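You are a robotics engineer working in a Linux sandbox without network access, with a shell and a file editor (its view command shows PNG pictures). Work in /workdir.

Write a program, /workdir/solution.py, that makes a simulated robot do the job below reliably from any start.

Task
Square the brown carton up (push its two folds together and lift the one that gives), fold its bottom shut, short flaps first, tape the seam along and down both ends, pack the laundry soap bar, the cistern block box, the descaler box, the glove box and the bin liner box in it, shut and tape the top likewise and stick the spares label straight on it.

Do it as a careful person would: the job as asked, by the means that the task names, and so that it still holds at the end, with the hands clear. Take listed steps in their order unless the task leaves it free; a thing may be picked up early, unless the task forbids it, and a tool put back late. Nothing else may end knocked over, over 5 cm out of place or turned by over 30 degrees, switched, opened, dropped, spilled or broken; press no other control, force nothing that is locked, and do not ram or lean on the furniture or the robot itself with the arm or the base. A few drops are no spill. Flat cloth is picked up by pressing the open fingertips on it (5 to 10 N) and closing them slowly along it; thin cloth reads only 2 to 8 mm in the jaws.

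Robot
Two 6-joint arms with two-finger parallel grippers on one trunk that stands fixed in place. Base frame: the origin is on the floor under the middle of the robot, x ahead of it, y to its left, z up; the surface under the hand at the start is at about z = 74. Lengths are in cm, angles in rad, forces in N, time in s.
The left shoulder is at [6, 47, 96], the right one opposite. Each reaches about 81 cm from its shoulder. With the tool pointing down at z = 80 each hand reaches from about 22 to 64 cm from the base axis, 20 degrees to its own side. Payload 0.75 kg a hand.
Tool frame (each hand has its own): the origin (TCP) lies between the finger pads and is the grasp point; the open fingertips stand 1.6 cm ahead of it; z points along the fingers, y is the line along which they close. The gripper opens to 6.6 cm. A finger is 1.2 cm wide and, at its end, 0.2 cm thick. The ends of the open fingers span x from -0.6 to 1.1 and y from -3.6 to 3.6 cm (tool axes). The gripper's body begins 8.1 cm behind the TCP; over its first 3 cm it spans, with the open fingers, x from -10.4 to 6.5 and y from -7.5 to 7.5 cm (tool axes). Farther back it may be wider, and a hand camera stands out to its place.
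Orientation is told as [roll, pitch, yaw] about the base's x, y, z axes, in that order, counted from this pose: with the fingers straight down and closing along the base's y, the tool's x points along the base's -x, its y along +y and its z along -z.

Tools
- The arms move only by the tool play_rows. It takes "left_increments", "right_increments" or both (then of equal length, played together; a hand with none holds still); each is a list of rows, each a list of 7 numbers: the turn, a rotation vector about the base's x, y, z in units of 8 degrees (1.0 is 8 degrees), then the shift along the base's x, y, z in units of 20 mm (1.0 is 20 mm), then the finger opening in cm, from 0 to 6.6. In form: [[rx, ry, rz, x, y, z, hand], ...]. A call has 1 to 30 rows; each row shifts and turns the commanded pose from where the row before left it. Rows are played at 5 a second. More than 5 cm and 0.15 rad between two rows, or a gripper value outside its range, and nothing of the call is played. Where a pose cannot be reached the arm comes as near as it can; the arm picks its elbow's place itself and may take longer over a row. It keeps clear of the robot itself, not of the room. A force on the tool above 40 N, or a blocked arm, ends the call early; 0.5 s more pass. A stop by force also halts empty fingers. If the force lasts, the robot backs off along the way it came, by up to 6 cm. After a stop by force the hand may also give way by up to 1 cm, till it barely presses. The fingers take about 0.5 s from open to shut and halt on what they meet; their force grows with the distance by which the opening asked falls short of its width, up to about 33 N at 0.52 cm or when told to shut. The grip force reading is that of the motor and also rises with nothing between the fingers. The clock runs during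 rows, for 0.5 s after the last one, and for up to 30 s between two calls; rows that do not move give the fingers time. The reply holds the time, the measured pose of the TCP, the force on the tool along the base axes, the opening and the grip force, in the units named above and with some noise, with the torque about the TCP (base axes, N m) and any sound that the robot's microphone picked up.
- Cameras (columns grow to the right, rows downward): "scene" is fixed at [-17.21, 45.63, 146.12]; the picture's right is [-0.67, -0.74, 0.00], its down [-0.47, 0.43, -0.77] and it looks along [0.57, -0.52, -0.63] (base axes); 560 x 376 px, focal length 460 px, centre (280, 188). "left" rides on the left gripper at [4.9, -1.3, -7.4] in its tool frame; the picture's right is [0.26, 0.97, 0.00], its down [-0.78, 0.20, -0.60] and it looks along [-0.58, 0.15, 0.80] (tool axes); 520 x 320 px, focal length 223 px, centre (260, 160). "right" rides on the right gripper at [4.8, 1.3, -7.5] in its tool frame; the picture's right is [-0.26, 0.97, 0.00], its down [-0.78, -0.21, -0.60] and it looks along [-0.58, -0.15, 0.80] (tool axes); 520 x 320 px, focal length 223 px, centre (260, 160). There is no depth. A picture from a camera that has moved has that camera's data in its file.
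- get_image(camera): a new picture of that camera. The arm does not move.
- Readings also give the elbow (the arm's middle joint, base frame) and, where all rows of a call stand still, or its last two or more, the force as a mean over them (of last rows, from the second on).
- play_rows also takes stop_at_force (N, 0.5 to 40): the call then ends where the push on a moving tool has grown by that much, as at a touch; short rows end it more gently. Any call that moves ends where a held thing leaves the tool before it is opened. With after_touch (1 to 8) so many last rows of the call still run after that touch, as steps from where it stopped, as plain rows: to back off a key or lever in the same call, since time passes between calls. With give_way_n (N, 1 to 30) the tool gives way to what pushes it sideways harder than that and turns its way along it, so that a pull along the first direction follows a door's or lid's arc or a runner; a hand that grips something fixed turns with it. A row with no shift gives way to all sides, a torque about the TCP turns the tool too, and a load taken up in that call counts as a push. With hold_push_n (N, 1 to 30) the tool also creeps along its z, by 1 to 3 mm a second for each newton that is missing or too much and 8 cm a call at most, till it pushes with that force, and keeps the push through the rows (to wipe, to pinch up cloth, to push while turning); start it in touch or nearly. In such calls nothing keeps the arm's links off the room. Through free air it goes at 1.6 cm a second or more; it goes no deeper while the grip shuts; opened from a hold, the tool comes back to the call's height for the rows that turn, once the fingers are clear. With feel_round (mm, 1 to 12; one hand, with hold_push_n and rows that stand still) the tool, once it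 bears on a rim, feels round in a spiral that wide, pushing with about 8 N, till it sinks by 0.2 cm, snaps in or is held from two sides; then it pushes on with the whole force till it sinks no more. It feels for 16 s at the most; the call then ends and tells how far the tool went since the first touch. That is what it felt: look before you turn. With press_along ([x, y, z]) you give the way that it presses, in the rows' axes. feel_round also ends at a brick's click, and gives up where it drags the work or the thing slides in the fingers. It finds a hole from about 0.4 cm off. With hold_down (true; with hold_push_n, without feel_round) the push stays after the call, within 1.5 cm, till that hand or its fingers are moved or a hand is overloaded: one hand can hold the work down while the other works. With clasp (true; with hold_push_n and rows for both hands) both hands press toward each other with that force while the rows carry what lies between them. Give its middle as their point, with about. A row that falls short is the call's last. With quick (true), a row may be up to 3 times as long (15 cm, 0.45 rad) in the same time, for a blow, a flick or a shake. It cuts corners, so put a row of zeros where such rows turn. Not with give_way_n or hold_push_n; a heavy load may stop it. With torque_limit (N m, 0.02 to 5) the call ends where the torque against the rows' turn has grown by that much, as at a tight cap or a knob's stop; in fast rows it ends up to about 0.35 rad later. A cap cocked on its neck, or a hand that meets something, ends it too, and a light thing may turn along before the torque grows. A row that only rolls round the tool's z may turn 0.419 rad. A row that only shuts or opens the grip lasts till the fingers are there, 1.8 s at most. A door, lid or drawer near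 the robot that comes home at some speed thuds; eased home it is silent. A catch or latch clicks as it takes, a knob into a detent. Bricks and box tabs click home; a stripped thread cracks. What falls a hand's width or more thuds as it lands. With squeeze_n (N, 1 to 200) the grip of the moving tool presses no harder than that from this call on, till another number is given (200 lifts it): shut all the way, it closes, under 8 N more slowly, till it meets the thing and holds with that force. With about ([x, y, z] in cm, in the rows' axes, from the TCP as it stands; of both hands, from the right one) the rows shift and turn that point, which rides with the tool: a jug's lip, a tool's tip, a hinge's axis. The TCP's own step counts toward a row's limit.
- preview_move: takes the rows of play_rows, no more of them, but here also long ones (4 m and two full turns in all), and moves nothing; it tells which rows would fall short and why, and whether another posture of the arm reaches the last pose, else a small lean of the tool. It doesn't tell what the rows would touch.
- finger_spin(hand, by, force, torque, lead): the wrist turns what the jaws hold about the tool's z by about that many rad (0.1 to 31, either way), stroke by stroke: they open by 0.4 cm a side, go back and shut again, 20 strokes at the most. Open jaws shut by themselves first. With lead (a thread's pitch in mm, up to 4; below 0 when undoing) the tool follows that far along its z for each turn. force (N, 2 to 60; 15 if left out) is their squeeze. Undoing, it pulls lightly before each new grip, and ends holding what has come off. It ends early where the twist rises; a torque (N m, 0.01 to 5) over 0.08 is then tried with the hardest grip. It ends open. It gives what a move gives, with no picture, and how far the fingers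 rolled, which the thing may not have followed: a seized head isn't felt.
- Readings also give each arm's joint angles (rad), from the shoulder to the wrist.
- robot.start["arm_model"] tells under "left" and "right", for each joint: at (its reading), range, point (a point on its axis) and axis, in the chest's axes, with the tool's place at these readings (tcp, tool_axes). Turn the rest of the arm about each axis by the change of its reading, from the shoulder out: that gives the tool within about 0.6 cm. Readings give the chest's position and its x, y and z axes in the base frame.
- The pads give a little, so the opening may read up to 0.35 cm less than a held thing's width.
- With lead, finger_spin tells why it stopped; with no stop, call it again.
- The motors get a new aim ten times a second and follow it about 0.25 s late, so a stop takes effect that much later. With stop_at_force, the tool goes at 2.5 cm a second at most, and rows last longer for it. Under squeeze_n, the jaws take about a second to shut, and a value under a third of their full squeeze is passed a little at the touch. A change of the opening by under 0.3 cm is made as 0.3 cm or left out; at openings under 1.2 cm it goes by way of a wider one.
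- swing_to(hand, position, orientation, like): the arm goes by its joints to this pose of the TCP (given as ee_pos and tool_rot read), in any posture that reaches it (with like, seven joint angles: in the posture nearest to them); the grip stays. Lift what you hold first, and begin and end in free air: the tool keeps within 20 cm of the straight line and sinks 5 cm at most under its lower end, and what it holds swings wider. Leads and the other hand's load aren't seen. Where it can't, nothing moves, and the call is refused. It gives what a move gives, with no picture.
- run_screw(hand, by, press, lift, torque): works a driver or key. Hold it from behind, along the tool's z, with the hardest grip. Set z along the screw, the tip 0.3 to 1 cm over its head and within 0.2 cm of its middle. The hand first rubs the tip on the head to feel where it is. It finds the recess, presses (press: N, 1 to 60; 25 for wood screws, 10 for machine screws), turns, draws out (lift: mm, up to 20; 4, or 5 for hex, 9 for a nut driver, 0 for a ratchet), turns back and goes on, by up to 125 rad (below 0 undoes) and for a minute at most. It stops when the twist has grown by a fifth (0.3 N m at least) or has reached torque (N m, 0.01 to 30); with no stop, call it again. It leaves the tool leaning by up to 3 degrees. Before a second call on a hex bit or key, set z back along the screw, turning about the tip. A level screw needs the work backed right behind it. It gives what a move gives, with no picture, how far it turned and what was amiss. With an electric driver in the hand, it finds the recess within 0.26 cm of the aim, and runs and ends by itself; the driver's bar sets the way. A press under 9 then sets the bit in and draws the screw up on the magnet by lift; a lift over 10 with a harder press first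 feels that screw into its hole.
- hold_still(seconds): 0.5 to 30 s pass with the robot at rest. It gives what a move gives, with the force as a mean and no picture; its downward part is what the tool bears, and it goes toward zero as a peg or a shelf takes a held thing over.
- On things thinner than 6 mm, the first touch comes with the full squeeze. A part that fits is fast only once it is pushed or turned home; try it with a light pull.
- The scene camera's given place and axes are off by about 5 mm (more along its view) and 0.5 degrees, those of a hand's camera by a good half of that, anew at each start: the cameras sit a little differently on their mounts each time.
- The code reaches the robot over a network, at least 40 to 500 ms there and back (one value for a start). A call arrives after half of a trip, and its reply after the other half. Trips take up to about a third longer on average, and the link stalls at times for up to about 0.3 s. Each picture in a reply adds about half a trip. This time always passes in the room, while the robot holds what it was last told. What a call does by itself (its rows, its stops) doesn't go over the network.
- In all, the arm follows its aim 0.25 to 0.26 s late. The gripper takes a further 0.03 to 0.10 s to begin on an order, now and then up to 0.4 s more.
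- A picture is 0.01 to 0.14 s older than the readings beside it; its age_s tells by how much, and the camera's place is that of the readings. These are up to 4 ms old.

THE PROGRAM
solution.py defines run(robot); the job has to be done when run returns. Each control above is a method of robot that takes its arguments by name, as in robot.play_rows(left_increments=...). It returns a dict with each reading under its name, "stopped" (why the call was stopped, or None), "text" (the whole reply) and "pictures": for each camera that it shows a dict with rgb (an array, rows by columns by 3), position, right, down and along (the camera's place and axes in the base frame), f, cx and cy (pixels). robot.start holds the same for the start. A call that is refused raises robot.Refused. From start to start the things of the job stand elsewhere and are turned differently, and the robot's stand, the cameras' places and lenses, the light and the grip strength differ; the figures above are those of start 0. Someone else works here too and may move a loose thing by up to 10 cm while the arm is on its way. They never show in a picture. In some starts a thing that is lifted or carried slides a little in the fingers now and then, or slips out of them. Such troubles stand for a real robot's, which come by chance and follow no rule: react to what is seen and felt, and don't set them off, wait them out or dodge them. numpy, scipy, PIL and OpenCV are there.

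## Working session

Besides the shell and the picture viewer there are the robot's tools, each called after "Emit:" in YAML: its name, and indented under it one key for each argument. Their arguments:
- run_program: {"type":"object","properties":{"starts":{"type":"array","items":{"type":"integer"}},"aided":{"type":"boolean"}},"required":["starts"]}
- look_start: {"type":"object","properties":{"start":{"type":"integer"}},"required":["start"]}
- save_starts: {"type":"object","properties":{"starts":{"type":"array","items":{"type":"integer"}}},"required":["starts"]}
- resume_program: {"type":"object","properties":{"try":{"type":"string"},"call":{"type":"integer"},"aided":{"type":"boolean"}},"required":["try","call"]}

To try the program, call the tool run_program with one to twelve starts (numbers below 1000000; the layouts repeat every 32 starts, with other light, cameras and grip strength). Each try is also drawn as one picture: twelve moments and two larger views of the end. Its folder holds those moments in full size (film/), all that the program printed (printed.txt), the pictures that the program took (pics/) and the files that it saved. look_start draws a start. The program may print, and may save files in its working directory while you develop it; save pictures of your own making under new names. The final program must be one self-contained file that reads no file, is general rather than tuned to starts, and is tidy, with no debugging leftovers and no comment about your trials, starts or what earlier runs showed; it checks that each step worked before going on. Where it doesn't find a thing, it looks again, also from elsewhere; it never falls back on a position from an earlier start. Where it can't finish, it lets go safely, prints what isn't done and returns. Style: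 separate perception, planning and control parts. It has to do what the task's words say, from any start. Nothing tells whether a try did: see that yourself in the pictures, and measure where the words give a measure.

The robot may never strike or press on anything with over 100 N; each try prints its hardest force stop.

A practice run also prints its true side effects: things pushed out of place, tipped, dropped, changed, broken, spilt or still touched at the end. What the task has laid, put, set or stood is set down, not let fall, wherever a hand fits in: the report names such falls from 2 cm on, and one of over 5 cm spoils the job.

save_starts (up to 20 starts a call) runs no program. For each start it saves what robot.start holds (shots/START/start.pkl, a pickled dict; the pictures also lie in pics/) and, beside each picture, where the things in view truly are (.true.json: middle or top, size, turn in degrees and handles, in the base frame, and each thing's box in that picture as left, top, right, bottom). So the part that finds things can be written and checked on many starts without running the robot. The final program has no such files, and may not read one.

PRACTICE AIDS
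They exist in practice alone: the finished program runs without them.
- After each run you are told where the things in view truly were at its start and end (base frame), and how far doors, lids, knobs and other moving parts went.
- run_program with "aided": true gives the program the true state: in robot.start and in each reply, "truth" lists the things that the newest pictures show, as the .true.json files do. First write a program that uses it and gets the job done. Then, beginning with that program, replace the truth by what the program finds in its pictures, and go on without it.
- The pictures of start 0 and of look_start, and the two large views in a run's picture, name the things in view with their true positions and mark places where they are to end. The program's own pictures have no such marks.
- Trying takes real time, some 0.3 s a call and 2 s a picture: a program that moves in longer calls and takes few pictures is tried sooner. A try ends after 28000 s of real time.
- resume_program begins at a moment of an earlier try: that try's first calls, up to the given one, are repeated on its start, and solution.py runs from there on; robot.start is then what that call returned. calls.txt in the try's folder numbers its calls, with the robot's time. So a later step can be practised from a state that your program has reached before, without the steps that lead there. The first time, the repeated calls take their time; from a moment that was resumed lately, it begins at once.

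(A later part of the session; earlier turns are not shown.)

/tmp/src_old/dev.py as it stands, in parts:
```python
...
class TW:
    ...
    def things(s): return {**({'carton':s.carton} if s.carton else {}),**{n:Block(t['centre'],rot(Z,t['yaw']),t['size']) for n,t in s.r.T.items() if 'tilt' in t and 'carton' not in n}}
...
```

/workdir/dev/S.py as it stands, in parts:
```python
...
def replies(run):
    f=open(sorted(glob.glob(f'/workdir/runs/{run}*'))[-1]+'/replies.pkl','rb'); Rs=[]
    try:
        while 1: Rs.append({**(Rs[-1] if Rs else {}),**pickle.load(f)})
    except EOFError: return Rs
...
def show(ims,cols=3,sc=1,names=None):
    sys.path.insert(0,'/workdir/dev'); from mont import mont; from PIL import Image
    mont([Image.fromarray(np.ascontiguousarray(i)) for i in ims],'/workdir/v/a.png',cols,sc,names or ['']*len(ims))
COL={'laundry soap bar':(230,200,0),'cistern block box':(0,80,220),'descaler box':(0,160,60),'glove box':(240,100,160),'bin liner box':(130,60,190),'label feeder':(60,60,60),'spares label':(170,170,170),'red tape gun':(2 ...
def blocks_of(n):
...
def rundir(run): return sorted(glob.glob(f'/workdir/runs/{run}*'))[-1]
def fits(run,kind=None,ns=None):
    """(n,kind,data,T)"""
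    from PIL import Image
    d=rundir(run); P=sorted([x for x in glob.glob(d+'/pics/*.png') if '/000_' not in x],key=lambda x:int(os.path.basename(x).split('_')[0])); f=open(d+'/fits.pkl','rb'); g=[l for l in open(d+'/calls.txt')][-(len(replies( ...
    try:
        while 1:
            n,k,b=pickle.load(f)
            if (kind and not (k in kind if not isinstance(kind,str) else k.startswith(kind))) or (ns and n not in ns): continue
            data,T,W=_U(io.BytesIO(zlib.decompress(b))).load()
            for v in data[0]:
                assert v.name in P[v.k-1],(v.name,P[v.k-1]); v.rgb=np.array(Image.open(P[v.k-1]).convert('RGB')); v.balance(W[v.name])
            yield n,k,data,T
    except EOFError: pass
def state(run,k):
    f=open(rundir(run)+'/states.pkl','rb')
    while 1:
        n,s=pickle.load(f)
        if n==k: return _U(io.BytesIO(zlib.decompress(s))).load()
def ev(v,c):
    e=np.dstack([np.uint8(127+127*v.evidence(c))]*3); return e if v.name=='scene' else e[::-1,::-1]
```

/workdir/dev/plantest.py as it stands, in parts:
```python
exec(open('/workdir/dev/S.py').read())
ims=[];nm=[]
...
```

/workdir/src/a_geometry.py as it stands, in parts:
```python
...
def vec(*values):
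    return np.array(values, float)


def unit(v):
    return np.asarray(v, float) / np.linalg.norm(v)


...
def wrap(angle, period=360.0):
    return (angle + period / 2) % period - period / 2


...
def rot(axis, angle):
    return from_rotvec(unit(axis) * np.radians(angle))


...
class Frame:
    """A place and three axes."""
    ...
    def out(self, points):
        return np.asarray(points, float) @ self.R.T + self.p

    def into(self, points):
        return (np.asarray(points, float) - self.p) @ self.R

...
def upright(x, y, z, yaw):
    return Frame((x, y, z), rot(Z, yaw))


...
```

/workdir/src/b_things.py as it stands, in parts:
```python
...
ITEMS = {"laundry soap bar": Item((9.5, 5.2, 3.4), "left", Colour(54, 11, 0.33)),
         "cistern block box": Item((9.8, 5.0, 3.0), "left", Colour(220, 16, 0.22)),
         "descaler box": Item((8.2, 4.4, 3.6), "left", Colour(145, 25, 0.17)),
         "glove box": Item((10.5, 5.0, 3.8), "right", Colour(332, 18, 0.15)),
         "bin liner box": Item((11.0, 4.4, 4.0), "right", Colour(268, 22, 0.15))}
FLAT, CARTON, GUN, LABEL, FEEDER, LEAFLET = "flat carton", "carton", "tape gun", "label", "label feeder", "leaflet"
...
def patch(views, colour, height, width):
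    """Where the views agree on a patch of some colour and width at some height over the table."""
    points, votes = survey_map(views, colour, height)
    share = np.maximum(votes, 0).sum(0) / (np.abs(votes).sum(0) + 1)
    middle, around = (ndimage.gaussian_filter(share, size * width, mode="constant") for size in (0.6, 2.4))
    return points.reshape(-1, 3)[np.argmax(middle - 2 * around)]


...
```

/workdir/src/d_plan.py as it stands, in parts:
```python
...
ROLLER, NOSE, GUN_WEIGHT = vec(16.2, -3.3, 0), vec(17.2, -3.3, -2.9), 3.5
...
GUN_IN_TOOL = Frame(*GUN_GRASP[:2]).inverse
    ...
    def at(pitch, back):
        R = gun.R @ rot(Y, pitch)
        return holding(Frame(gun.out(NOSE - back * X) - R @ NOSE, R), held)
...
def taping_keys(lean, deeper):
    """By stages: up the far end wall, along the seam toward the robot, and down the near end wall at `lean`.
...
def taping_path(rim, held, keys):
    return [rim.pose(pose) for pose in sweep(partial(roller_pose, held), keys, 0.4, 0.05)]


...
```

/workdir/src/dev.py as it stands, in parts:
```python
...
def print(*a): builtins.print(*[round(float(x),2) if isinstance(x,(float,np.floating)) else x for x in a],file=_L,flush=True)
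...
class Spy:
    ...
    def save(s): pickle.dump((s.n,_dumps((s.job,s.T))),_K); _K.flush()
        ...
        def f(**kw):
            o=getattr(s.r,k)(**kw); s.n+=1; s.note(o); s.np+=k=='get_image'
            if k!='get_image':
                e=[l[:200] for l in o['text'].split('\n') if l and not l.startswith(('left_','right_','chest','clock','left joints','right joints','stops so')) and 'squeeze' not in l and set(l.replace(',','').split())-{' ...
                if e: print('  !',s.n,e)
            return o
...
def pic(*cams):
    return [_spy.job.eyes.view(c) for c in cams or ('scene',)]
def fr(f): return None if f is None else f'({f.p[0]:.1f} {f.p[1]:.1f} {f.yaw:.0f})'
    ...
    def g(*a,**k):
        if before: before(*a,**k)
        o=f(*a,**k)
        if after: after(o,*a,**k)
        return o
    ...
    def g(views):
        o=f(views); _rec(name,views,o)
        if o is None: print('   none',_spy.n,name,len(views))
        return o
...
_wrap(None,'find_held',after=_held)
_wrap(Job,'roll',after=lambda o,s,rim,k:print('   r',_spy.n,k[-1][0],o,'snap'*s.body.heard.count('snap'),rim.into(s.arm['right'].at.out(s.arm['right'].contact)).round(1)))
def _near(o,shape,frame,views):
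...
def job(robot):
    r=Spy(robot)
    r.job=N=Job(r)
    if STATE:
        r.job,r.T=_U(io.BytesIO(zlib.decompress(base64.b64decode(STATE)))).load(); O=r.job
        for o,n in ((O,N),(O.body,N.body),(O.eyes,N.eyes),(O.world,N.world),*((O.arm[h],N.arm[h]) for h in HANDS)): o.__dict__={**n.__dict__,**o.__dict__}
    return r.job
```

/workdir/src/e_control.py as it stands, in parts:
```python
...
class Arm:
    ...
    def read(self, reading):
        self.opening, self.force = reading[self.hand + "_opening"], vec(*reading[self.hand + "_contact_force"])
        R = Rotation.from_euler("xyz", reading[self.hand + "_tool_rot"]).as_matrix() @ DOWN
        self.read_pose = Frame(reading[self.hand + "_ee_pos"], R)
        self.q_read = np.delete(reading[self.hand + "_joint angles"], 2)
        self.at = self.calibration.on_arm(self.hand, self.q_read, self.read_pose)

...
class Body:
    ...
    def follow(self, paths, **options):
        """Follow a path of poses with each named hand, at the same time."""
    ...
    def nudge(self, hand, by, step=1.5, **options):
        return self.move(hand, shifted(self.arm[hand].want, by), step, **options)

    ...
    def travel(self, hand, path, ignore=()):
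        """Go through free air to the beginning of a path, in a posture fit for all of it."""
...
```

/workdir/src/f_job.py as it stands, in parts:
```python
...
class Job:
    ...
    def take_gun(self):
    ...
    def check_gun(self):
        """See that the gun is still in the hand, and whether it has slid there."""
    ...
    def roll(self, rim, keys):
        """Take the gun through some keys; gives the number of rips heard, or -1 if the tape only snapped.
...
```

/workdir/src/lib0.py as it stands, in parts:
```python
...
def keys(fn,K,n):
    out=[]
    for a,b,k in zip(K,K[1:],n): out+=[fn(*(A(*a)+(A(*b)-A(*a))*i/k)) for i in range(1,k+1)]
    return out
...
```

```bash
cd /workdir && export OMP_NUM_THREADS=1; python3 - <<'E'
exec(open('/workdir/dev/S.py').read())
ims=[]; n='laundry soap bar'; it=ITEMS[n]
for run,k in (('113_start44',320),('113_start63',342)):
    for _,_,d,T in fits(run,n,[k]):
        V=d[0]; print(patch(V,it.colour,3.4,5),[v.p for v in V])
        ims+=[v.rgb[::-1,::-1] for v in V[:2]]+[ev(V[0],it.colour),ev(V[2],it.colour._replace(saturation=.08))]
show(ims,4,.6)
E
dev/r 113_start38 172 242 | cut -c1-170
```

```text
[ 12.  -84.   77.4] [array([ 28.35,  66.56, 148.53])]
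173 play_ 492.6 l[28.5 -3.2 97.1] F[0 0 7] o6.48 r[ 52.5 -37.5 106.1] F[-6 -1 -1] o2.01 
174 swing 494.2 l[28.5 -3.2 97.1] F[ 1 -1  8] o6.48 r[ 55.  -28.  111.7] F[-6 -1  0] o2.01 
175 play_ 498.6 l[28.5 -3.2 97.1] F[2 0 7] o6.48 r[ 40.3 -12.5 108. ] F[-6 -3 -1] o2.01 
176 play_ 502.6 l[28.5 -3.2 97.1] F[0 1 7] o6.51 r[ 40.5  -8.3 103.5] F[-5 -4  9] o1.86 
177 play_ 506.4 l[28.3 -3.3 97.1] F[-1  1  9] o6.51 r[40.7 -2.8 97.5] F[-1 -3 12] o6.45 
178 hold_ 511.1 l[28.3 -3.3 97.1] F[0 2 8] o6.51 r[40.7 -2.8 97.5] F[-1 -3 11] o6.45 
179 play_ 517.4 l[28.3 -3.3 97.1] F[ 0 -1  7] o6.48 r[40.6 -7.5 97.2] F[1 1 6] o6.48 
180 play_ 523.6 l[28.6 -7.1 96.9] F[ 1 -2  9] o6.42 r[40.4 -7.3 97.2] F[2 2 8] o6.45 
181 play_ 525.4 l[28.5 -7.1 96.9] F[ 0 -1  9] o6.39 r[ 40.5 -11.2 103.2] F[ 1  2 -4] o6.57 
182 play_ 529.7 l[28.5 -7.1 96.9] F[0 0 9] o6.39 r[ 59.8 -16.9 113.5] F[-5 -4  1] o6.57 
183 swing 531.3 l[28.5 -7.1 96.9] F[1 0 9] o6.42 r[ 66.3 -28.8 111.4] F[-6 -5 -1] o6.57 
184 play_ 538.1 l[28.5 -7.1 96.9] F[-1  1  8] o6.42 r[ 45.2 -28.3 106.9] F[-8  0 -2] o6.57 
186 play_ 541.3 l[28.5 -7.1 96.9] F[0 0 8] o6.42 r[ 29.8 -29.2 107.6] F[6 1 2] o6.57 
189 play_ 546.9 l[28.5 -7.1 96.9] F[ 0 -1  8] o6.42 r[ 40.9 -56.5  91.4] F[-6  3  0] o6.57 
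191 play_ 550.2 l[28.5 -7.1 96.9] F[ 0  0 10] o6.42 r[ 41.7 -47.1  91.6] F[ 8  0 -1] o6.57 
194 play_ 552.7 l[28.5 -7.1 96.9] F[0 0 7] o6.42 r[ 40.8 -51.5  85.5] F[1 0 3] o4.96 
196 play_ 557.5 l[28.5 -7.1 96.9] F[0 0 8] o6.42 r[ 40.7 -51.7  77.6] F[1 0 4] o4.96 
198 play_ 559.5 l[28.5 -7.1 96.9] F[ 1 -1  8] o6.42 r[ 40.7 -51.8  77.6] F[-4  0  4] o2.17 
199 play_ 561.7 l[28.5 -7.1 96.9] F[0 0 8] o6.42 r[ 41.8 -53.6  77.6] F[-5  2  0] o2.17 
200 play_ 563.3 l[28.5 -7.1 96.9] F[1 0 9] o6.42 r[ 41.8 -53.7  77.6] F[-3  0  3] o4.96 
201 play_ 565.3 l[28.5 -7.1 96.9] F[1 0 8] o6.42 r[ 41.9 -53.7  85.4] F[ 1  0 -5] o4.96 
202 play_ 570.6 l[28.6 -7.1 96.9] F[1 0 9] o6.42 r[ 41.5 -53.5  84.7] F[ 8 -1 -3] o4.96 
203 play_ 575.8 l[28.6 -7.1 96.9] F[1 0 8] o6.42 r[ 40.9 -54.   84.3] F[ 8 -2 -3] o4.96 
205 play_ 580.5 l[28.6 -7.1 96.9] F[0 0 8] o6.42 r[ 43.3 -53.5  76.7] F[-5  0  4] o4.96 
207 play_ 582.6 l[28.6 -7.1 96.9] F[-1  0  9] o6.42 r[ 43.3 -53.5  76.7] F[-2  0  3] o2.2 
208 play_ 588.2 l[28.5 -7.1 96.9] F[0 0 9] o6.42 r[ 34.3 -55.7  90. ] F[-7  1 -3] o2.2 
209 play_ 590.2 l[28.5 -7.1 96.9] F[0 0 9] o6.42 r[ 34.3 -55.6  98. ] F[ 2 -1 -9] o2.17 
210 play_ 595.6 l[28.6 -7.1 96.9] F[0 1 8] o6.42 r[ 30.2 -61.8 112.8] F[ 6  2 -6] o2.17 
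211 play_ 601.0 l[28.5 -7.1 96.9] F[0 0 9] o6.42 r[ 50.6 -43.3 103.2] F[ 2  0 -5] o2.17 
212 swing 602.6 l[28.5 -7.1 96.9] F[ 0 -1  8] o6.42 r[ 49.8 -32.5 106.5] F[-1  1 -5] o2.17 
213 play_ 606.4 l[28.5 -7.1 96.9] F[0 0 8] o6.42 r[ 43.1 -24.5 113.7] F[ 2  2 -5] o2.17 
216 play_ 610.2 l[28.5 -7.1 96.9] F[ 1 -1  9] o6.42 r[ 50.8  -6.4 116.8] F[-11  -5  -7] o2.17 
217 play_ 616.4 l[28.5 -7.1 96.9] F[1 0 8] o6.42 r[ 51.   -6.5 106.8] F[10  4 -4] o2.17 
218 play_ 621.1 l[28.6 -7.2 96.9] F[-1 -2  8] o6.45 r[ 50.6  -6.5 110.9] F[ 4  1 -9] o2.2 
219 play_ 623.3 l[28.6 -7.2 96.9] F[ 0 -1  8] o6.45 r[ 53.5  -6.6 121.4] F[-14  -6 -10] o2.2 
222 play_ 625.8 l[28.6 -7.2 96.9] F[ 0 -1  9] o6.45 r[ 51.1  -6.3 115.7] F[14  6 -2] o2.2 
223 play_ 632.0 l[28.6 -7.2 96.9] F[ 0 -1  8] o6.45 r[ 50.7  -6.5 107.7] F[11  4 -4] o2.2 
224 play_ 636.7 l[28.6 -7.  96.9] F[ 1 -3  8] o6.42 r[ 50.6  -6.8 111.5] F[-5 -4 -4] o2.2 rip
225 play_ 641.5 l[28.6 -7.  96.9] F[ 1 -2  9] o6.42 r[ 47.4  -6.4 113.5] F[ 8  4 11] o2.2 rip
226 play_ 646.1 l[28.6 -7.  96.9] F[ 0 -2  8] o6.42 r[ 40.3  -5.5 112.6] F[8 3 8] o2.2 rip, rip, rip
227 play_ 651.5 l[28.6  2.  93.9] F[ 0  1 11] o0.0 r[ 40.2  -5.4 112.6] F[7 2 7] o2.23 
228 play_ 656.7 l[28.6  1.9 93.9] F[ 0  0 11] o0.0 r[ 32.   -4.8 113.1] F[6 3 9] o2.23 rip, rip, rip, rip
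229 play_ 661.7 l[28.6  1.9 93.9] F[ 0  0 12] o0.0 r[ 23.4  -3.9 111.6] F[ 3  4 -2] o2.23 rip
230 play_ 667.7 l[28.6  1.9 93.9] F[ 0  0 11] o0.0 r[ 14.7  -3.  111.3] F[0 0 0] o2.23 snap
231 play_ 673.7 l[28.6  1.9 93.9] F[ 1  0 11] o0.0 r[  6.8  -2.6 104.8] F[-3  0  0] o2.23 rip
232 play_ 679.5 l[28.8  2.  93.9] F[ 0  0 10] o0.0 r[ 3.3 -2.3 99.5] F[1 0 0] o2.26 
233 play_ 683.7 l[28.8  2.  93.9] F[ 2 -2 13] o0.0 r[ 4.5 -2.2 96.7] F[ 3 -4 -1] o2.29 
234 play_ 688.7 l[28.8  2.  93.9] F[ 2 -1 12] o0.0 r[  1.   -1.9 101.2] F[ -1   1 -11] o2.29 
235 play_ 693.5 l[28.8  2.  93.9] F[ 2 -1 11] o0.0 r[  0.1  -1.8 108.8] F[ -1   3 -10] o2.29 
238 play_ 701.1 l[28.8  2.  93.9] F[ 3 -2 12] o0.0 r[ 22.4   6.5 129.2] F[-3 -8 -7] o2.26 snap
239 swing 702.6 l[28.8  1.9 93.9] F[ 3 -2 11] o0.0 r[ 35.6   6.  124.6] F[-5 -7 -6] o2.23 
240 play_ 706.2 l[28.8  1.9 93.9] F[ 2 -2 12] o0.0 r[ 51.4  -6.8 118.1] F[-10  -6  -8] o2.2 
241 play_ 712.4 l[28.7  1.9 93.9] F[ 2 -1 11] o0.0 r[ 51.7  -6.5 107.2] F[12  5 -4] o2.2 
242 play_ 717.8 l[28.8  2.  93.9] F[ 1 -1 11] o0.0 r[ 50.9  -6.9 113.3] F[-10  -6  -7] o2.2 Traceback (most recent call last):
  File "<stdin>", line 6, in <module>
IndexError: list index out of range
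```

View /workdir/v/a.png

```text
The path /workdir/v/a.png does not exist. Please provide a valid path.
```

```bash
cd /workdir && for r in runs/104_start{1,2,5} runs/113_start{44,63}; do echo $r; grep -B3 -A14 "tape_seam" $r/log.txt | grep "^   [rhc]" | sed 's/array//; s/^   r [0-9]* //; s/  */ /g' | tr '\n' '|' | cut -c1-900; echo; done; python3 - <<'E'
exec(open('/workdir/dev/S.py').read())
Rs=replies('113_start38')
print([ (t['name'],) for t in Rs[229]['truth']])
print([t for t in Rs[229]['truth'] if 'gun' in t['name']])
E
```

```text
runs/104_start1
14.8 0 [14.8 -0. -5.1]|13.5 3 [13.7 -0. 0.4]|1 3 [0.8 0.1 1.9]|-11.2 6 [-11.4 0. 2. ]|-14.3 0 [-14.3 0.1 0.1]|-13.5 2 [-13.3 -0.2 -3.9]|-18 -1 snap [-17.9 -0.2 8.5]| c 249 5 (35.5 -5.0 0) sh-1 [ 90 90 93 107] e[-0.7 0.1 -0.2] y-179.0 bb90 fb90 lb90 rb90 lw88| c 269 5 (41.1 -4.5 2) sh2 [0 0 0 4] e[-0.7 0.3 0.1] y-88.0 bb90 fb90 lb90 rb90 lw88| c 286 5 (32.5 -6.3 -3) sh2 [ 0 0 -2 3] e[-0.8 0.2 -0. ] y-3.0 bb90 fb90 lb90 rb90 lw88| c 483 3 (40.5 -6.3 -1) sh2 [90 90 2 93] e[-0.6 0.3 -0. ] y-1.0 bb90 fb90 lb90 rb90 ft87 lt90 rt89 lw88| c 499 3 (40.5 -6.3 -1) sh1 [90 90 91 95] e[-0.6 0.3 -0. ] y-1.0 bb90 fb90 lb90 rb90 bt87 ft87 lt90 rt90 lw88|14.8 0 [14.7 -0.3 -5. ]|13.5 3 [13.5 0.1 0.2]|1 5 [0.8 0.5 1.9]|-11.2 6 [-10.9 0.4 2. ]|-14.3 0 [-14. 0.9 -0. ]|-13.5 1 [-13.3 -0.2 -3.8]|-18 -1 snap [-17.9 -0.5 8.8]| h 543 (([0.7, 0. , 0.1]), 0)| c 557 5 (40.5 -6.3 -1) sh3 [90 90 93 98] e[-0.6 0.2 -0. 

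runs/104_start2
14.8 0 [14.8 -0.3 -4.8]|13.5 2 [13.7 -0.1 -0.1]|1 4 [0.7 0.2 1.4]|-11.2 6 [-12.5 -0.1 1. ]|-14.3 0 [-14.3 0.3 -0.5]|-13.5 2 [-13.1 -0.1 -3.9]|-18 -1 snap [-18. -0.3 8.6]| c 247 5 (34.2 -5.2 -1) sh-2 [ 90 90 88 101] e[ 0.5 0. -0.2] y179.0 bb90 fb90 lb90 rb90 lw89| c 266 5 (40.8 -5.2 -1) sh2 [ 0 0 -2 2] e[0.7 0.2 0.1] y-91.0 bb90 fb90 lb90 rb90 lw89| c 283 5 (31.3 -6.6 -4) sh1 [ 0 0 -1 3] e[ 0.5 0.3 -0. ] y-4.0 bb90 fb90 lb90 rb90 lw89|

runs/104_start5
14.8 0 [14.9 -0.1 -4.4]|13.5 3 [13.3 0.1 -0.3]|1 5 [0.7 0.1 2. ]|-11.2 5 [-12.6 -0.2 1.2]|-14.3 0 [-14.3 -0. -0.7]|-13.5 2 [-13.3 0.1 -4.1]|-18 -1 snap [-18.1 -0.3 8.6]| h 226 (([0.6, 0. , 0.4]), -4)| c 241 5 (33.5 -5.2 0) sh-2 [90 90 91 96] e[-1. -0.1 -0.2] y-179.0 bb90 fb90 lb90 rb90 lw89| c 261 5 (40.8 -5.2 1) sh0 [0 0 0 2] e[-0.8 -0.1 0.1] y-89.0 bb90 fb90 lb90 rb90 lw89|

runs/113_start44
 c 181 3 (35.5 -6.4 -2) sh-3 [90 90 5 88] e[-0.3 0.1 -0.2] y177.0 fb90 lb90 rb90 lw88| c 197 3 (35.3 -6.7 -4) sh-3 [90 90 92 98] e[-0.2 0.1 -0.2] y176.0 bb90 fb89 lb90 rb90 lw88|14.8 0 [14.8 -0. -4.9]|13.5 3 [13.6 -0.2 -0.2]|1 5 [0.5 0.1 1.8]|-11.2 5 [-12.7 -0.3 0.7]|-14.3 0 [-14.4 0. -0.6]|-13.5 1 [-13.4 -0.1 -3.7]|-18 -1 snap [-18. -0.4 8.6]| h 242 (([0.6, 0. , 0.6]), -12)| c 256 5 (35.2 -6.4 -4) sh-2 [ 90 90 93 102] e[-0.4 0. -0.2] y176.0 bb90 fb90 lb90 rb90 lw88|

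runs/113_start63
 c 203 3 (35.2 -7.6 1) sh-2 [90 90 7 90] e[ 0.2 0.1 -0.2] y-179.0 fb90 lb90 rb90 lw88| c 219 3 (35.0 -7.7 2) sh-1 [90 90 91 96] e[ 0. 0.1 -0.2] y-179.0 bb90 fb90 lb90 rb90 lw88| h 238 (([0. , 0. , 0.3]), -6)|14.8 0 [14.8 -0.1 -4.7]|13.5 3 [13.8 -0.3 -0.1]|1 5 [0.5 0.2 1.9]|-11.2 5 [-11.4 0. 2. ]|-14.3 0 [-14.1 -0.1 -0.7]|-13.5 1 [-13.3 -0.2 -3.9]|-18 -1 snap [-17.8 -0.1 8.7]| h 265 (([0.2, 0. , 0.1]), 4)| c 280 5 (35.0 -7.5 0) sh-1 [ 90 90 93 101] e[ 0. 0.1 -0.2] y-179.0 bb90 fb90 lb90 rb90 lw88|

[('brown carton',), ('laundry soap bar',), ('brown carton inside',), ('cistern block box',), ('descaler box',), ('glove box',), ('bin liner box',), ('spares label',), ('brown carton right bottom flap',), ('red tape gun',), ('brown carton front bottom flap',), ('brown carton right wall',), ('brown carton back bottom flap',), ('brown carton right top flap',), ('brown carton back wall',), ('brown carton front top flap',)]
[{'name': 'red tape gun', 'centre': [25.6, -4.5, 106.6], 'size': [30.7, 12.5, 5.8], 'yaw': -85.0, 'tilt': 87, 'foot_top_z': [91.0, 122.1], 'handles': [[23.9, -3.8, 115.9]]}]
```

```bash
cd /workdir && cat > dev/tp.py <<'E'
exec(open('/workdir/dev/S.py').read())
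import re
def true_gun(t):
    c,h=vec(*t['centre']),vec(*t['handles'][0]); n=rot(Z,t['yaw'])@X; n=n*-np.sign(n[1])
    d=unit(c-h); u=rot(n,-np.degrees(np.arctan2(1.8,9.3)))@d; n=unit(n-u*(n@u)); R=np.column_stack([u,np.cross(n,u),n]); return Frame(h+7.25*u,R)
for run in sys.argv[1:]:
    Rs=replies(run); L=open(rundir(run)+'/log.txt').read().split('\n'); off=int(open(rundir(run)+'/calls.txt').readlines()[-1].split()[0])-(len(Rs)-1); T={}; out=run
    rows={int(l.split()[1]):l for l in L if l.startswith('   r ')}
    for i,r in enumerate(Rs):
        T.update({t['name']:t for t in r['truth']})
        if i+off in rows:
            l=rows[i+off]; f,b=T['brown carton'],T['brown carton back wall']; m=(vec(*f['centre'])+b['centre'])/2; rim=upright(*m+5.3*Z,wrap(f['yaw'],180)); g=true_gun(T['red tape gun'])
            bel=vec(*map(float,re.search(r'\[(.*)\]',l)[1].split())); tr=rim.into(g.out(ROLLER))
            if l.split()[2]=='14.8': out+='\n'
            if l.split()[2]!='-18': out+=f" {l.split()[3]}r({tr[0]:.1f} {tr[1]:.1f} {tr[2]:.1f})d({tr[0]-bel[0]:.1f} {tr[2]-bel[2]:.1f})"
    print(out)
E
python3 dev/tp.py 104_start1 104_start2 104_start5 113_start44 113_start63 113_start38
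```

```text
104_start1
 0r(17.5 -6.3 -4.2)d(2.7 0.9) 3r(20.4 7.6 1.3)d(6.7 0.9) 3r(8.2 -7.3 1.8)d(7.4 -0.1) 6r(-4.4 -7.3 3.5)d(7.0 1.5) 0r(-13.3 0.7 10.7)d(1.0 10.6) 2r(-12.5 -3.2 4.3)d(0.8 8.2)
 0r(17.3 -6.6 -4.3)d(2.6 0.7) 3r(13.9 3.4 -0.2)d(0.4 -0.4) 5r(7.4 -7.0 1.6)d(6.6 -0.3) 6r(-4.0 7.9 3.5)d(6.9 1.5) 0r(-10.7 5.2 7.3)d(3.3 7.3) 1r(-10.6 -6.1 1.9)d(2.7 5.7)
104_start2
 0r(17.0 -6.5 -3.7)d(2.2 1.1) 2r(14.7 4.3 0.2)d(1.0 0.3) 4r(7.9 -7.6 1.7)d(7.2 0.3) 6r(-6.3 -7.8 2.6)d(6.2 1.6) 0r(-13.6 -3.7 6.8)d(0.7 7.3) 2r(-12.6 -4.0 4.0)d(0.5 7.9)
104_start5
 0r(18.6 7.6 -3.6)d(3.7 0.8) 3r(17.1 7.3 0.0)d(3.8 0.3) 5r(6.1 -6.7 1.4)d(5.4 -0.6) 5r(-6.2 7.9 2.4)d(6.4 1.2) 0r(-12.8 -1.4 9.5)d(1.5 10.2) 2r(-12.5 -2.9 3.0)d(0.8 7.1)
113_start44
 0r(18.2 7.1 -4.2)d(3.4 0.7) 3r(13.8 2.8 -0.7)d(0.2 -0.5) 5r(7.0 -7.3 1.5)d(6.5 -0.3) 5r(-12.0 -4.9 0.6)d(0.7 -0.1) 0r(-12.9 -3.2 7.8)d(1.5 8.4) 1r(-12.3 -4.7 2.0)d(1.1 5.7)
113_start63
 0r(20.9 -7.1 -3.4)d(6.1 1.3) 3r(16.5 6.6 0.0)d(2.7 0.1) 5r(7.5 8.2 1.7)d(7.0 -0.2) 5r(-4.7 -7.6 3.4)d(6.7 1.4) 0r(-12.8 2.8 7.5)d(1.3 8.2) 1r(-12.3 -4.8 3.0)d(1.0 6.9)
113_start38
 0r(15.2 5.5 -4.9)d(0.4 -0.3) 0r(14.0 4.4 -1.1)d(0.5 -0.8)
 0r(18.4 8.0 -3.4)d(3.8 0.3) 1r(20.0 7.7 0.3)d(6.4 0.0) 4r(7.1 -7.7 1.2)d(7.1 -1.0) 5r(-13.8 -2.8 -0.6)d(-1.1 -0.8) -1r(-13.1 -5.4 5.9)d(1.4 6.6) 0r(-12.0 -5.3 2.3)d(1.3 5.9)
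 0r(13.5 -3.8 -4.5)d(-1.0 0.7) 0r(13.2 -4.0 1.1)d(-0.1 0.2)
```

```bash
cd /workdir && sed -i 's/def true_gun(t):/def true_gun(t,n):/; s/; n=rot(Z,t\[.yaw.\])@X; n=n\*-np.sign(n\[1\])//; s/true_gun(T\[.red tape gun.\])/true_gun(T["red tape gun"],-rim.R[:,1])/' dev/tp.py; python3 dev/tp.py 104_start1 104_start2 104_start5 113_start44 113_start63 113_start38
```

```text
104_start1
 0r(14.5 -0.3 -5.2)d(-0.3 -0.1) 3r(13.5 0.0 -0.1)d(-0.2 -0.5) 3r(0.3 0.4 1.5)d(-0.5 -0.4) 6r(-11.9 0.2 1.5)d(-0.5 -0.5) 0r(-14.4 0.1 -0.3)d(-0.1 -0.4) 2r(-13.7 0.1 -4.4)d(-0.4 -0.5)
 0r(14.5 -0.7 -5.2)d(-0.2 -0.2) 3r(13.4 0.6 -0.3)d(-0.1 -0.5) 5r(0.3 0.6 1.5)d(-0.5 -0.4) 6r(-11.3 0.4 1.5)d(-0.4 -0.5) 0r(-13.7 0.7 -0.5)d(0.3 -0.5) 1r(-14.3 -1.1 -5.5)d(-1.0 -1.7)
104_start2
 0r(14.3 -0.7 -4.5)d(-0.5 0.3) 2r(13.3 0.0 -0.0)d(-0.4 0.1) 4r(0.2 0.1 1.5)d(-0.5 0.1) 6r(-13.0 -0.3 1.0)d(-0.5 0.0) 0r(-14.7 -0.4 -0.5)d(-0.4 -0.0) 2r(-14.0 -0.5 -4.3)d(-0.9 -0.4)
104_start5
 0r(14.2 0.7 -4.8)d(-0.7 -0.4) 3r(13.3 0.7 -0.9)d(0.0 -0.6) 5r(-0.4 0.9 1.6)d(-1.1 -0.4) 5r(-13.4 0.4 0.5)d(-0.8 -0.7) 0r(-14.0 0.0 -1.2)d(0.3 -0.5) 2r(-13.8 0.6 -5.1)d(-0.5 -1.0)
113_start44
 0r(14.4 0.5 -5.1)d(-0.4 -0.2) 3r(13.5 0.8 -0.9)d(-0.1 -0.7) 5r(-0.6 0.3 1.5)d(-1.1 -0.3) 5r(-13.7 -0.2 0.1)d(-1.0 -0.6) 0r(-14.3 -0.1 -1.5)d(0.1 -0.9) 1r(-14.3 -0.8 -6.3)d(-0.9 -2.6)
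113_start63
 0r(14.1 0.5 -4.9)d(-0.7 -0.2) 3r(13.3 0.3 -0.6)d(-0.5 -0.5) 5r(-0.3 0.5 1.4)d(-0.8 -0.5) 5r(-12.0 -0.1 1.4)d(-0.6 -0.6) 0r(-14.1 -0.5 -1.2)d(-0.0 -0.5) 1r(-13.9 -1.2 -5.4)d(-0.6 -1.5)
113_start38
 0r(14.3 1.9 -5.4)d(-0.5 -0.8) 0r(13.4 1.2 -1.3)d(-0.1 -1.0)
 0r(14.4 1.3 -4.7)d(-0.2 -1.0) 1r(13.5 0.2 -1.0)d(-0.1 -1.3) 4r(-1.2 -0.1 1.4)d(-1.2 -0.8) 5r(-14.0 -1.2 -0.7)d(-1.3 -0.9) -1r(-14.6 -1.8 -2.5)d(-0.1 -1.8) 0r(-13.9 -1.5 -6.0)d(-0.6 -2.4)
 0r(13.5 -3.4 -4.6)d(-1.0 0.6) 0r(13.2 -3.1 0.9)d(-0.1 -0.0)
```

```bash
cd /workdir && cat >> src/dev.py <<'E'
def true_rim():
    T=_spy.T; f,b=T['brown carton'],T['brown carton back wall']; return upright(*(vec(*f['centre'])+b['centre'])/2+5.3*Z,wrap(f['yaw'],180))
def true_roller():
    rim=true_rim(); t=_spy.T['red tape gun']; c,h=vec(*t['centre']),vec(*t['handles'][0]); n=-rim.R[:,1]
    u=rot(n,-np.degrees(np.arctan2(1.8,9.3)))@unit(c-h); n=unit(n-u*(n@u)); return rim.into(Frame(h+7.25*u,np.column_stack([u,np.cross(n,u),n])).out(ROLLER))
E
sed -i "s/s.arm\['right'\].contact)).round(1)))/s.arm['right'].contact)).round(1),true_roller().round(1)))/" src/dev.py
dev/b 113_start38 188 <<'E'
def run(robot):
    J=s=job(robot); rim=J.world.things[CARTON].rim
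    J.take_gun(); J.check_gun(); keys=taping_keys(78,0)
    s.body.travel("right", taping_path(rim, s.gun_held, sum(keys.values(), [])), [GUN])
    s.roll(rim,keys['reach']); _spy.save(); print(_spy.n); pic('right')
    K=keys['far end']
    for a,b in zip(K,K[1:]):
        s.roll(rim,[a,b]); print(b,fr(true_rim()),J.arm['right'].opening,J.arm['right'].force,J.body.reply['right_moment']); pic('right')
E
```

```text
(no output)
```

Emit:
resume_program:
  try: "113_start38"
  call: 188
  aided: true

```text
start 38: the program ran to its end; ended at 634 s after 42 calls; force stops 0; side effects: sp carton back bottom is still touched; sp gun is still touched; sp carton front bottom is still touched; picture: runs/114_start38/film.png
truly, at the start (base frame, cm): brown carton middle [43.5, -2.5, 74.2], turned -90.0 degrees; laundry soap bar middle [35.0, 15.5, 75.7], turned -2.0 degrees; brown carton inside top [38.8, -2.5, 82.8], turned -90.0 degrees; cistern block box middle [28.3, 35.7, 75.5], turned 93.0 degrees; descaler box middle [39.8, 39.2, 75.8], turned 147.0 degrees; glove box middle [35.0, -37.8, 75.9], turned 1.0 degrees; bin liner box middle [55.1, -39.1, 76.0], turned -2.0 degrees; spares label middle [52.0, 23.0, 81.5], turned -90.0 degrees; label feeder middle [54.6, 23.0, 77.7], turned -90.0 degrees; brown carton left bottom flap middle [34.3, 1.0, 74.9], turned to 0.0 degrees (shut 90.0, open 0.0); brown carton back bottom flap middle [33.9, -19.5, 75.2], turned to 0.0 degrees (shut 90.0, open 0.0); brown carton left wall middle [43.5, 1.0, 74.9], turned to 2.0 degrees (shut 90.0, open 0.0); brown carton right bottom flap middle [34.3, -23.0, 74.5], turned to -0.0 degrees (shut 90.0, open 0.0); brown carton back wall middle [43.5, -19.5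, 75.2], turned to 178.0 degrees (shut 90.0, open 0.0); brown carton front bottom flap middle [33.9, -2.5, 74.2], turned to 0.0 degrees (shut 90.0, open 0.0); brown carton left top flap middle [52.7, 1.0, 74.9], turned to 0.0 degrees (shut 90.0, open 0.0)
truly, at the end (base frame, cm): brown carton middle [38.9, 5.8, 87.8], turned 175.0 degrees; laundry soap bar middle [35.0, 15.5, 75.7], turned -2.0 degrees; brown carton inside top [38.2, -2.8, 92.6], turned 175.0 degrees; cistern block box middle [28.3, 35.7, 75.5], turned 93.0 degrees; descaler box middle [39.8, 39.2, 75.8], turned 147.0 degrees; glove box middle [35.0, -37.8, 75.9], turned 1.0 degrees; bin liner box middle [55.8, -63.9, 76.0], turned -18.0 degrees; spares label middle [52.0, 23.0, 81.5], turned -90.0 degrees; brown carton right bottom flap middle [30.7, -2.0, 92.8], turned to 90.0 degrees (shut 90.0, open 0.0); brown carton back bottom flap middle [38.5, -7.2, 93.2], turned to 90.3 degrees (shut 90.0, open 0.0); red tape gun middle [54.1, -7.3, 107.2], turned -4.0 degrees; brown carton front bottom flap middle [38.6, 1.5, 93.2], turned to 89.0 degrees (shut 90.0, open 0.0); brown carton right wall middle [26.4, -1.9, 87.9], turned to 92.1 degrees (shut 90.0, open 0.0); brown carton back wall middle [38.2, -11.5, 87.9], turned to 87.9 degrees (shut 90.0, open 0.0); brown carton left bottom flap middle [46.4, -3.6, 92.8], turned to 90.0 degrees (shut 90.0, open 0.0); brown carton right top flap middle [26.4, -1.9, 78.6], turned to -0.0 degrees (shut 90.0, open 0.0)
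truly, parts that move: brown carton left bottom flap turns from 90 (shut) to 0 (open) degrees: 0 at the start, 0 to 135.2 on the way, 90 at the end; brown carton back bottom flap turns from 90 (shut) to 0 (open) degrees: 0 at the start, -2.3 to 90.3 on the way, 90.3 at the end; brown carton left wall turns from 90 (shut) to 0 (open) degrees: 2 at the start, 2 to 135 on the way, 88.6 at the end; brown carton right bottom flap turns from 90 (shut) to 0 (open) degrees: -0 at the start, -0.4 to 136.4 on the way, 90 at the end; brown carton back wall turns from 90 (shut) to 0 (open) degrees: 178 at the start, 45 to 178 on the way, 87.9 at the end; brown carton front bottom flap turns from 90 (shut) to 0 (open) degrees: 0 at the start, 0 to 90.3 on the way, 89 at the end; brown carton left top flap turns from 90 (shut) to 0 (open) degrees: 0 at the start, 0 to 0 on the way, 0 at the end; brown carton front top flap turns from 90 (shut) to 0 (open) degrees: 0 at the start, 0 to 2.7 on the way, 2.7 at the end
```

```bash
cd /workdir && dev/l; dev/v 3 .7 -6:
```

```text
/workdir/runs/114_start38 230 633.7 s get_image
188 take_gun
193 turn_gun 14
   h 215 (([-0. ,  0. ,  0.5]), -12)
   r 219 14.8 0  [14.5 -0.2 -5.3] [14.   0.5 -6.3]
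219
   r 221 13.5 0  [13.9  0.1 -4.5] [13.6  0.9 -5.5]
(13.5, -4.3, 0, 0, 0) (34.5 -5.2 -7) 2.17 [ 0.9  0.8 -6.1] [-0.11, -0.19, -0.15]
   r 223 13.5 0  [11.8  0.8 -4.3] [13.5  1.3 -5.7]
(13.5, -4.3, 0, -6, 0) (34.5 -5.2 -7) 2.33 [10.7  1.6 -4.1] [-0.12, -1.03, -0.09]
   r 225 13.5 1  [11.8  0.7 -2.6] [13.3  0.6 -3.9]
(13.5, -2.5, 0, -6, 1) (35.1 -4.5 -7) 2.36 [ 8.9  1.6 -8.5] [0.16, -1.01, -0.17]
   r 227 13.5 1  [12.1  0.7 -0.3] [13.5 -0.3 -1.8]
(13.5, -0.3, 0, -6, 1) (36.2 -4.0 -6) 2.42 [ 9.7  1.5 -9.9] [0.13, -1.13, -0.15]
   r 229 13.5 0  [14.6 -0.2  0.6] [13.6 -2.9 -0.8]
(13.5, 0, 0, 0, 1) (38.5 -2.9 -5) 2.42 [ 1.7  0.9 -7.7] [0.01, -0.06, 0.23]
/workdir/runs/114_start38 6
```

View /workdir/v/a.png

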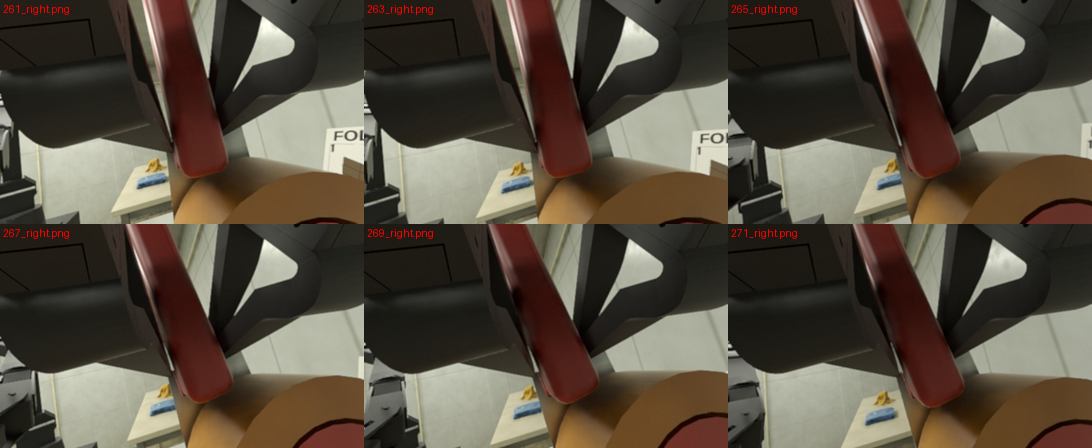

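```bash
cd /workdir && dev/b 114_start38 219 <<'E'
def run(robot):
    J=s=job(robot); keys=taping_keys(78,0)
    for a in (9,6,3,-12,-9,-6,0):
        rim=true_rim(); c=rim.out(12.3*X); R=rot(Z,a)@rim.R; r2=Frame(c-R@X*12.3+0.6*Z,R)
        s.body.follow({'right':taping_path(r2,s.gun_held,[(16,-1,3,0,0),(15,-4.3,3,0,0)])})
        print('yaw',a,fr(rim),_spy.T['brown carton back wall']['now'],_spy.T['red tape gun']['yaw'],_spy.T['red tape gun']['tilt']); s.roll(r2,keys['far end'])
        s.body.heard=''; s.body.nudge('right',3*X+2*Z); print(s.body.heard)
E
```

```text
(no output)
```

Emit:
resume_program:
  try: "114_start38"
  call: 219
  aided: true

```text
start 38: the program ran to its end; ended at 630 s after 2 calls; force stops 0; side effects: sp carton back bottom is still touched; sp gun is still touched; sp carton front bottom is still touched; picture: runs/115_start38/film.png
truly, at the start (base frame, cm): brown carton middle [43.5, -2.5, 74.2], turned -90.0 degrees; laundry soap bar middle [35.0, 15.5, 75.7], turned -2.0 degrees; brown carton inside top [38.8, -2.5, 82.8], turned -90.0 degrees; cistern block box middle [28.3, 35.7, 75.5], turned 93.0 degrees; descaler box middle [39.8, 39.2, 75.8], turned 147.0 degrees; glove box middle [35.0, -37.8, 75.9], turned 1.0 degrees; bin liner box middle [55.1, -39.1, 76.0], turned -2.0 degrees; spares label middle [52.0, 23.0, 81.5], turned -90.0 degrees; label feeder middle [54.6, 23.0, 77.7], turned -90.0 degrees; brown carton left bottom flap middle [34.3, 1.0, 74.9], turned to 0.0 degrees (shut 90.0, open 0.0); brown carton back bottom flap middle [33.9, -19.5, 75.2], turned to 0.0 degrees (shut 90.0, open 0.0); brown carton left wall middle [43.5, 1.0, 74.9], turned to 2.0 degrees (shut 90.0,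 open 0.0); brown carton right bottom flap middle [34.3, -23.0, 74.5], turned to -0.0 degrees (shut 90.0, open 0.0); brown carton back wall middle [43.5, -19.5, 75.2], turned to 178.0 degrees (shut 90.0, open 0.0); brown carton front bottom flap middle [33.9, -2.5, 74.2], turned to 0.0 degrees (shut 90.0, open 0.0); brown carton left top flap middle [52.7, 1.0, 74.9], turned to 0.0 degrees (shut 90.0, open 0.0)
truly, at the end (base frame, cm): laundry soap bar middle [35.0, 15.5, 75.7], turned -2.0 degrees; brown carton inside top [34.6, -5.2, 92.6], turned 173.0 degrees; cistern block box middle [28.3, 35.7, 75.5], turned 93.0 degrees; descaler box middle [39.8, 39.2, 75.8], turned 147.0 degrees; glove box middle [35.0, -37.8, 75.9], turned 1.0 degrees; bin liner box middle [55.8, -63.9, 76.0], turned -18.0 degrees; spares label middle [52.0, 23.0, 81.5], turned -90.0 degrees; brown carton right bottom flap middle [26.6, -4.3, 92.8], turned to 90.0 degrees (shut 90.0, open 0.0); red tape gun middle [52.5, -7.1, 108.5], turned -86.0 degrees; brown carton back bottom flap middle [33.7, -9.5, 93.2], turned to 90.3 degrees (shut 90.0, open 0.0); brown carton front bottom flap middle [35.2, -0.9, 93.3], turned to 89.1 degrees (shut 90.0, open 0.0); brown carton right wall middle [22.4, -3.7, 87.9], turned to 88.6 degrees (shut 90.0, open 0.0); brown carton back wall middle [33.2, -13.8, 87.9], turned to 91.4 degrees (shut 90.0, open 0.0); brown carton right top flap middle [22.4, -3.7, 78.7], turned to -0.0 degrees (shut 90.0, open 0.0); brown carton back top flap middle [33.2, -13.8, 78.3], turned to -0.3 degrees (shut 90.0, open 0.0); carton leaflet middle [78.4, -11.0, 87.3], turned -90.0 degrees
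truly, parts that move: brown carton left bottom flap turns from 90 (shut) to 0 (open) degrees: 0 at the start, 0 to 0 on the way, 0 at the end; brown carton back bottom flap turns from 90 (shut) to 0 (open) degrees: 0 at the start, 0 to 90.3 on the way, 90.3 at the end; brown carton left wall turns from 90 (shut) to 0 (open) degrees: 2 at the start, 2 to 2 on the way, 2 at the end; brown carton right bottom flap turns from 90 (shut) to 0 (open) degrees: -0 at the start, -0 to 90 on the way, 90 at the end; brown carton back wall turns from 90 (shut) to 0 (open) degrees: 178 at the start, 91.4 to 178 on the way, 91.4 at the end; brown carton front bottom flap turns from 90 (shut) to 0 (open) degrees: 0 at the start, 0 to 89.1 on the way, 89.1 at the end; brown carton left top flap turns from 90 (shut) to 0 (open) degrees: 0 at the start, 0 to 0 on the way, 0 at the end; brown carton right wall turns from 90 (shut) to 0 (open) degrees: 88.6 at the start, 88.6 to 88.6 on the way, 88.6 at the end
```

```bash
cd /workdir && dev/l | grep .
```

```text
/workdir/runs/115_start38 221 630.0 s play_rows
yaw 9 (34.5 -5.2 -7) 91.4 -77.0 76
   r 221 13.5 0  [13.3  0.2  0.8] [13.6 -2.5  1.3]
EXC Failure('the right arm cannot follow its path') [('run', 2291), ('nudge', 1561), ('move', 1558), ('follow', 1550)]
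```

```bash
cd /workdir && cat > /tmp/g.py <<'E'
exec(open('/workdir/dev/S.py').read())
for run,k,ns in (('113_start38',188,[207,208,209,210,211,213,216,217,218,223,224,226,229,232,233]),('114_start38',188,[207,208,209,210,211,213,216,217,218,219,221,223,225,229]),('113_start44',197,range(212,244)),):
    Rs=replies(run); off=int(open(rundir(run)+'/calls.txt').readlines()[-1].split()[0])-(len(Rs)-1); J=state(run,k)[0]; arm=J.arm['right']; print(run); last=None
    for n in ns:
        r=Rs[n-off]; t=[t for t in r['truth'] if 'gun' in t['name']]
        if not t: continue
        t=t[0]; arm.read(r); h,c=arm.at.into(t['handles'][0]),arm.at.into(t['centre']); G=GUN_IN_TOOL; d=G.R.T@(c-h); 
        s=f"{G.into(h+(c-h)*.6)-vec(-1.67,1.08,0)} sw{np.degrees(np.arctan2(d[2],d[0])):.0f} ro{np.degrees(np.arctan2(d[1],d[0]))-10.95:.0f} t{t['tilt']} o{arm.opening} g{r['right_grip_force']:.0f}"
        print(n,s.replace('  ',' '),end=' | ')
    print()
E
sed -i 's/^for run/np.set_printoptions(precision=1)\nfor run/' /tmp/g.py; python3 /tmp/g.py
```

```text
113_start38
207 [-0.2 0.2 -0.1] sw-0 ro-0 t0 o2.2 g30 | 208 [-0.3 0.2 -0.2] sw2 ro-1 t50 o2.2 g30 | 209 [-0.1 0.2 -0.1] sw-3 ro-0 t55 o2.17 g29 | 210 [-0.2 -0.  0. ] sw-3 ro-1 t108 o2.17 g30 | 211 [-0.1 -0.3 -0. ] sw-2 ro-1 t77 o2.17 g30 | 213 [-0.1 -0.3 -0.4] sw-2 ro-1 t108 o2.17 g29 | 216 [-0.1 -0.3 -0.6] sw-2 ro-1 t93 o2.17 g30 | 217 [ 0.6 -0.3 -0.4] sw-4 ro-1 t94 o2.17 g30 | 218 [ 0.8 -0.3 -0.4] sw-2 ro0 t92 o2.2 g30 | 223 [ 0.8 -0.3 -0.4] sw-2 ro-0 t92 o2.2 g30 | 224 [ 1.1 -0.3 -0.4] sw0 ro0 t90 o2.2 g30 | 226 [ 1.1 -0.3 -0.4] sw2 ro-3 t89 o2.2 g30 | 229 [ 1. -0.4 -0.4] sw2 ro-4 t87 o2.23 g30 | 232 [ 0.7 -0.2 -0.2] sw4 ro-4 t92 o2.26 g30 | 233 [ 0.7 -0.3 -0.2] sw4 ro-6 t91 o2.29 g30 | 
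114_start38
207 [-0.1 0.2 -0.2] sw-0 ro-0 t0 o2.17 g30 | 208 [-0.2 0.1 -0.2] sw2 ro-0 t50 o2.17 g30 | 209 [ 0.2 0.2 -0.1] sw-12 ro-1 t65 o2.17 g30 | 210 [0. 0. 0.] sw-12 ro0 t117 o2.17 g30 | 211 [ 0.2 -0.3 0. ] sw-12 ro-0 t87 o2.17 g30 | 213 [ 0.3 -0.4 -0.4] sw-12 ro-1 t117 o2.17 g31 | 216 [ 0.1 -0.4 -0.2] sw-12 ro-1 t117 o2.17 g30 | 217 [ 0.7 -0.4 -0.2] sw-13 ro-1 t97 o2.2 g30 | 218 [ 0.9 -0.3 -0.5] sw-13 ro-1 t91 o2.17 g30 | 219 [ 0.9 -0.3 -0.5] sw-13 ro-1 t90 o2.17 g29 | 221 [ 0.9 -0.2 -0.5] sw-13 ro0 t91 o2.17 g30 | 223 [ 0.8 -0.2 -0.5] sw-11 ro6 t88 o2.33 g30 | 225 [ 0.8 -0.2 -0.5] sw-11 ro7 t88 o2.36 g30 | 229 [ 1. -0.2 -0.5] sw-13 ro10 t90 o2.42 g30 | 
113_start44
212 [ 0.1 -0. -0. ] sw-2 ro-1 t77 o2.18 g25 | 213 [ 0.1 -0.1 -0.1] sw-2 ro-0 t87 o2.18 g25 | 214 [ 0.2 -0.1 -0.2] sw-2 ro-1 t107 o2.18 g25 | 215 [ 0.2 -0.1 -0.1] sw-2 ro-0 t107 o2.18 g25 | 216 [ 0.2 -0.1 -0.1] sw-2 ro-0 t107 o2.18 g25 | 217 [ 0.2 -0. -0.1] sw-1 ro-1 t92 o2.18 g25 | 218 [ 0.1 0. -0.1] sw-1 ro-1 t91 o2.18 g24 | 219 [ 0.5 -0. -0.1] sw-3 ro0 t93 o2.21 g25 | 220 [ 0.5 -0.1 -0.1] sw-2 ro-0 t93 o2.18 g25 | 221 [ 0.5 -0.1 -0.1] sw0 ro-2 t90 o2.21 g25 | 222 [ 0.5 -0.1 -0.1] sw1 ro-2 t90 o2.21 g25 | 223 [ 0.5 -0.1 -0.1] sw-0 ro-2 t90 o2.21 g25 | 224 [ 0.6 -0. -0.1] sw1 ro-3 t88 o2.21 g25 | 225 [ 0.7 -0.1 -0.1] sw0 ro-3 t91 o2.21 g25 | 226 [ 0.6 -0.1 -0.1] sw0 ro-1 t91 o2.21 g25 | 227 [ 0.7 -0.1 -0.1] sw1 ro-2 t92 o2.21 g24 | 228 [ 0.6 -0.1 -0.1] sw3 ro-7 t91 o2.35 g25 | 229 [ 0.6 -0.2 -0.2] sw2 ro-8 t91 o2.35 g25 | 230 [ 0.6 -0.2 -0.2] sw3 ro-8 t91 o2.35 g25 | 231 [ 0.6 -0.2 -0.2] sw3 ro-8 t91 o2.35 g25 | 232 [ 0.6 -0.2 -0.2] sw3 ro-8 t91 o2.35 g25 | 233 [ 0.6 -0.2 -0.2] sw3 ro-8 t91 o2.35 g26 | 234 [ 0.6 -0.2 -0.2] sw3 ro-8 t91 o2.35 g25 | 235 [ 0.2 -0.2 -0.1] sw14 ro-2 t124 o2.24 g25 | 236 [ 0.1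 -0.1 -0.2] sw11 ro-1 t95 o2.21 g24 | 237 [ 0.2 -0.1 -0.1] sw9 ro-0 t76 o2.18 g25 | 238 [ 0.2 -0.1 -0. ] sw8 ro-1 t67 o2.18 g25 | 239 [ 0.2 0.1 -0.1] sw8 ro-1 t97 o2.18 g25 | 240 [ 0.7 -0. -0. ] sw-12 ro-1 t65 o2.18 g25 | 241 [ 0.7 -0. -0. ] sw-12 ro-1 t65 o2.18 g25 | 242 [ 0.7 -0. -0. ] sw-12 ro-1 t65 o2.18 g25 | 243 [ 0.8 0. -0. ] sw-15 ro-1 t55 o2.18 g25 | 
```

```bash
cd /workdir && dev/b 114_start38 219 <<'E'
def run(robot):
    J=s=job(robot); keys=taping_keys(78,0)
    for a in (6,3,-9,-6,-3,0):
        rim=true_rim(); c=rim.out(12.3*X); R=rot(Z,a)@rim.R; r2=Frame(c-R@X*12.3+0.3*Z,R)
        s.body.heard=''; s.body.follow({'right':taping_path(r2,s.gun_held,[(15.5,-1,3,0,0),(15.3,-4.3,3,0,0)])}); print(s.body.heard)
        print('yaw',a,fr(rim),_spy.T['brown carton back wall']['now'],_spy.T['red tape gun']['yaw'],_spy.T['red tape gun']['tilt'],true_roller()); s.roll(r2,keys['far end']); s.check_gun()
E
```

```text
(no output)
```

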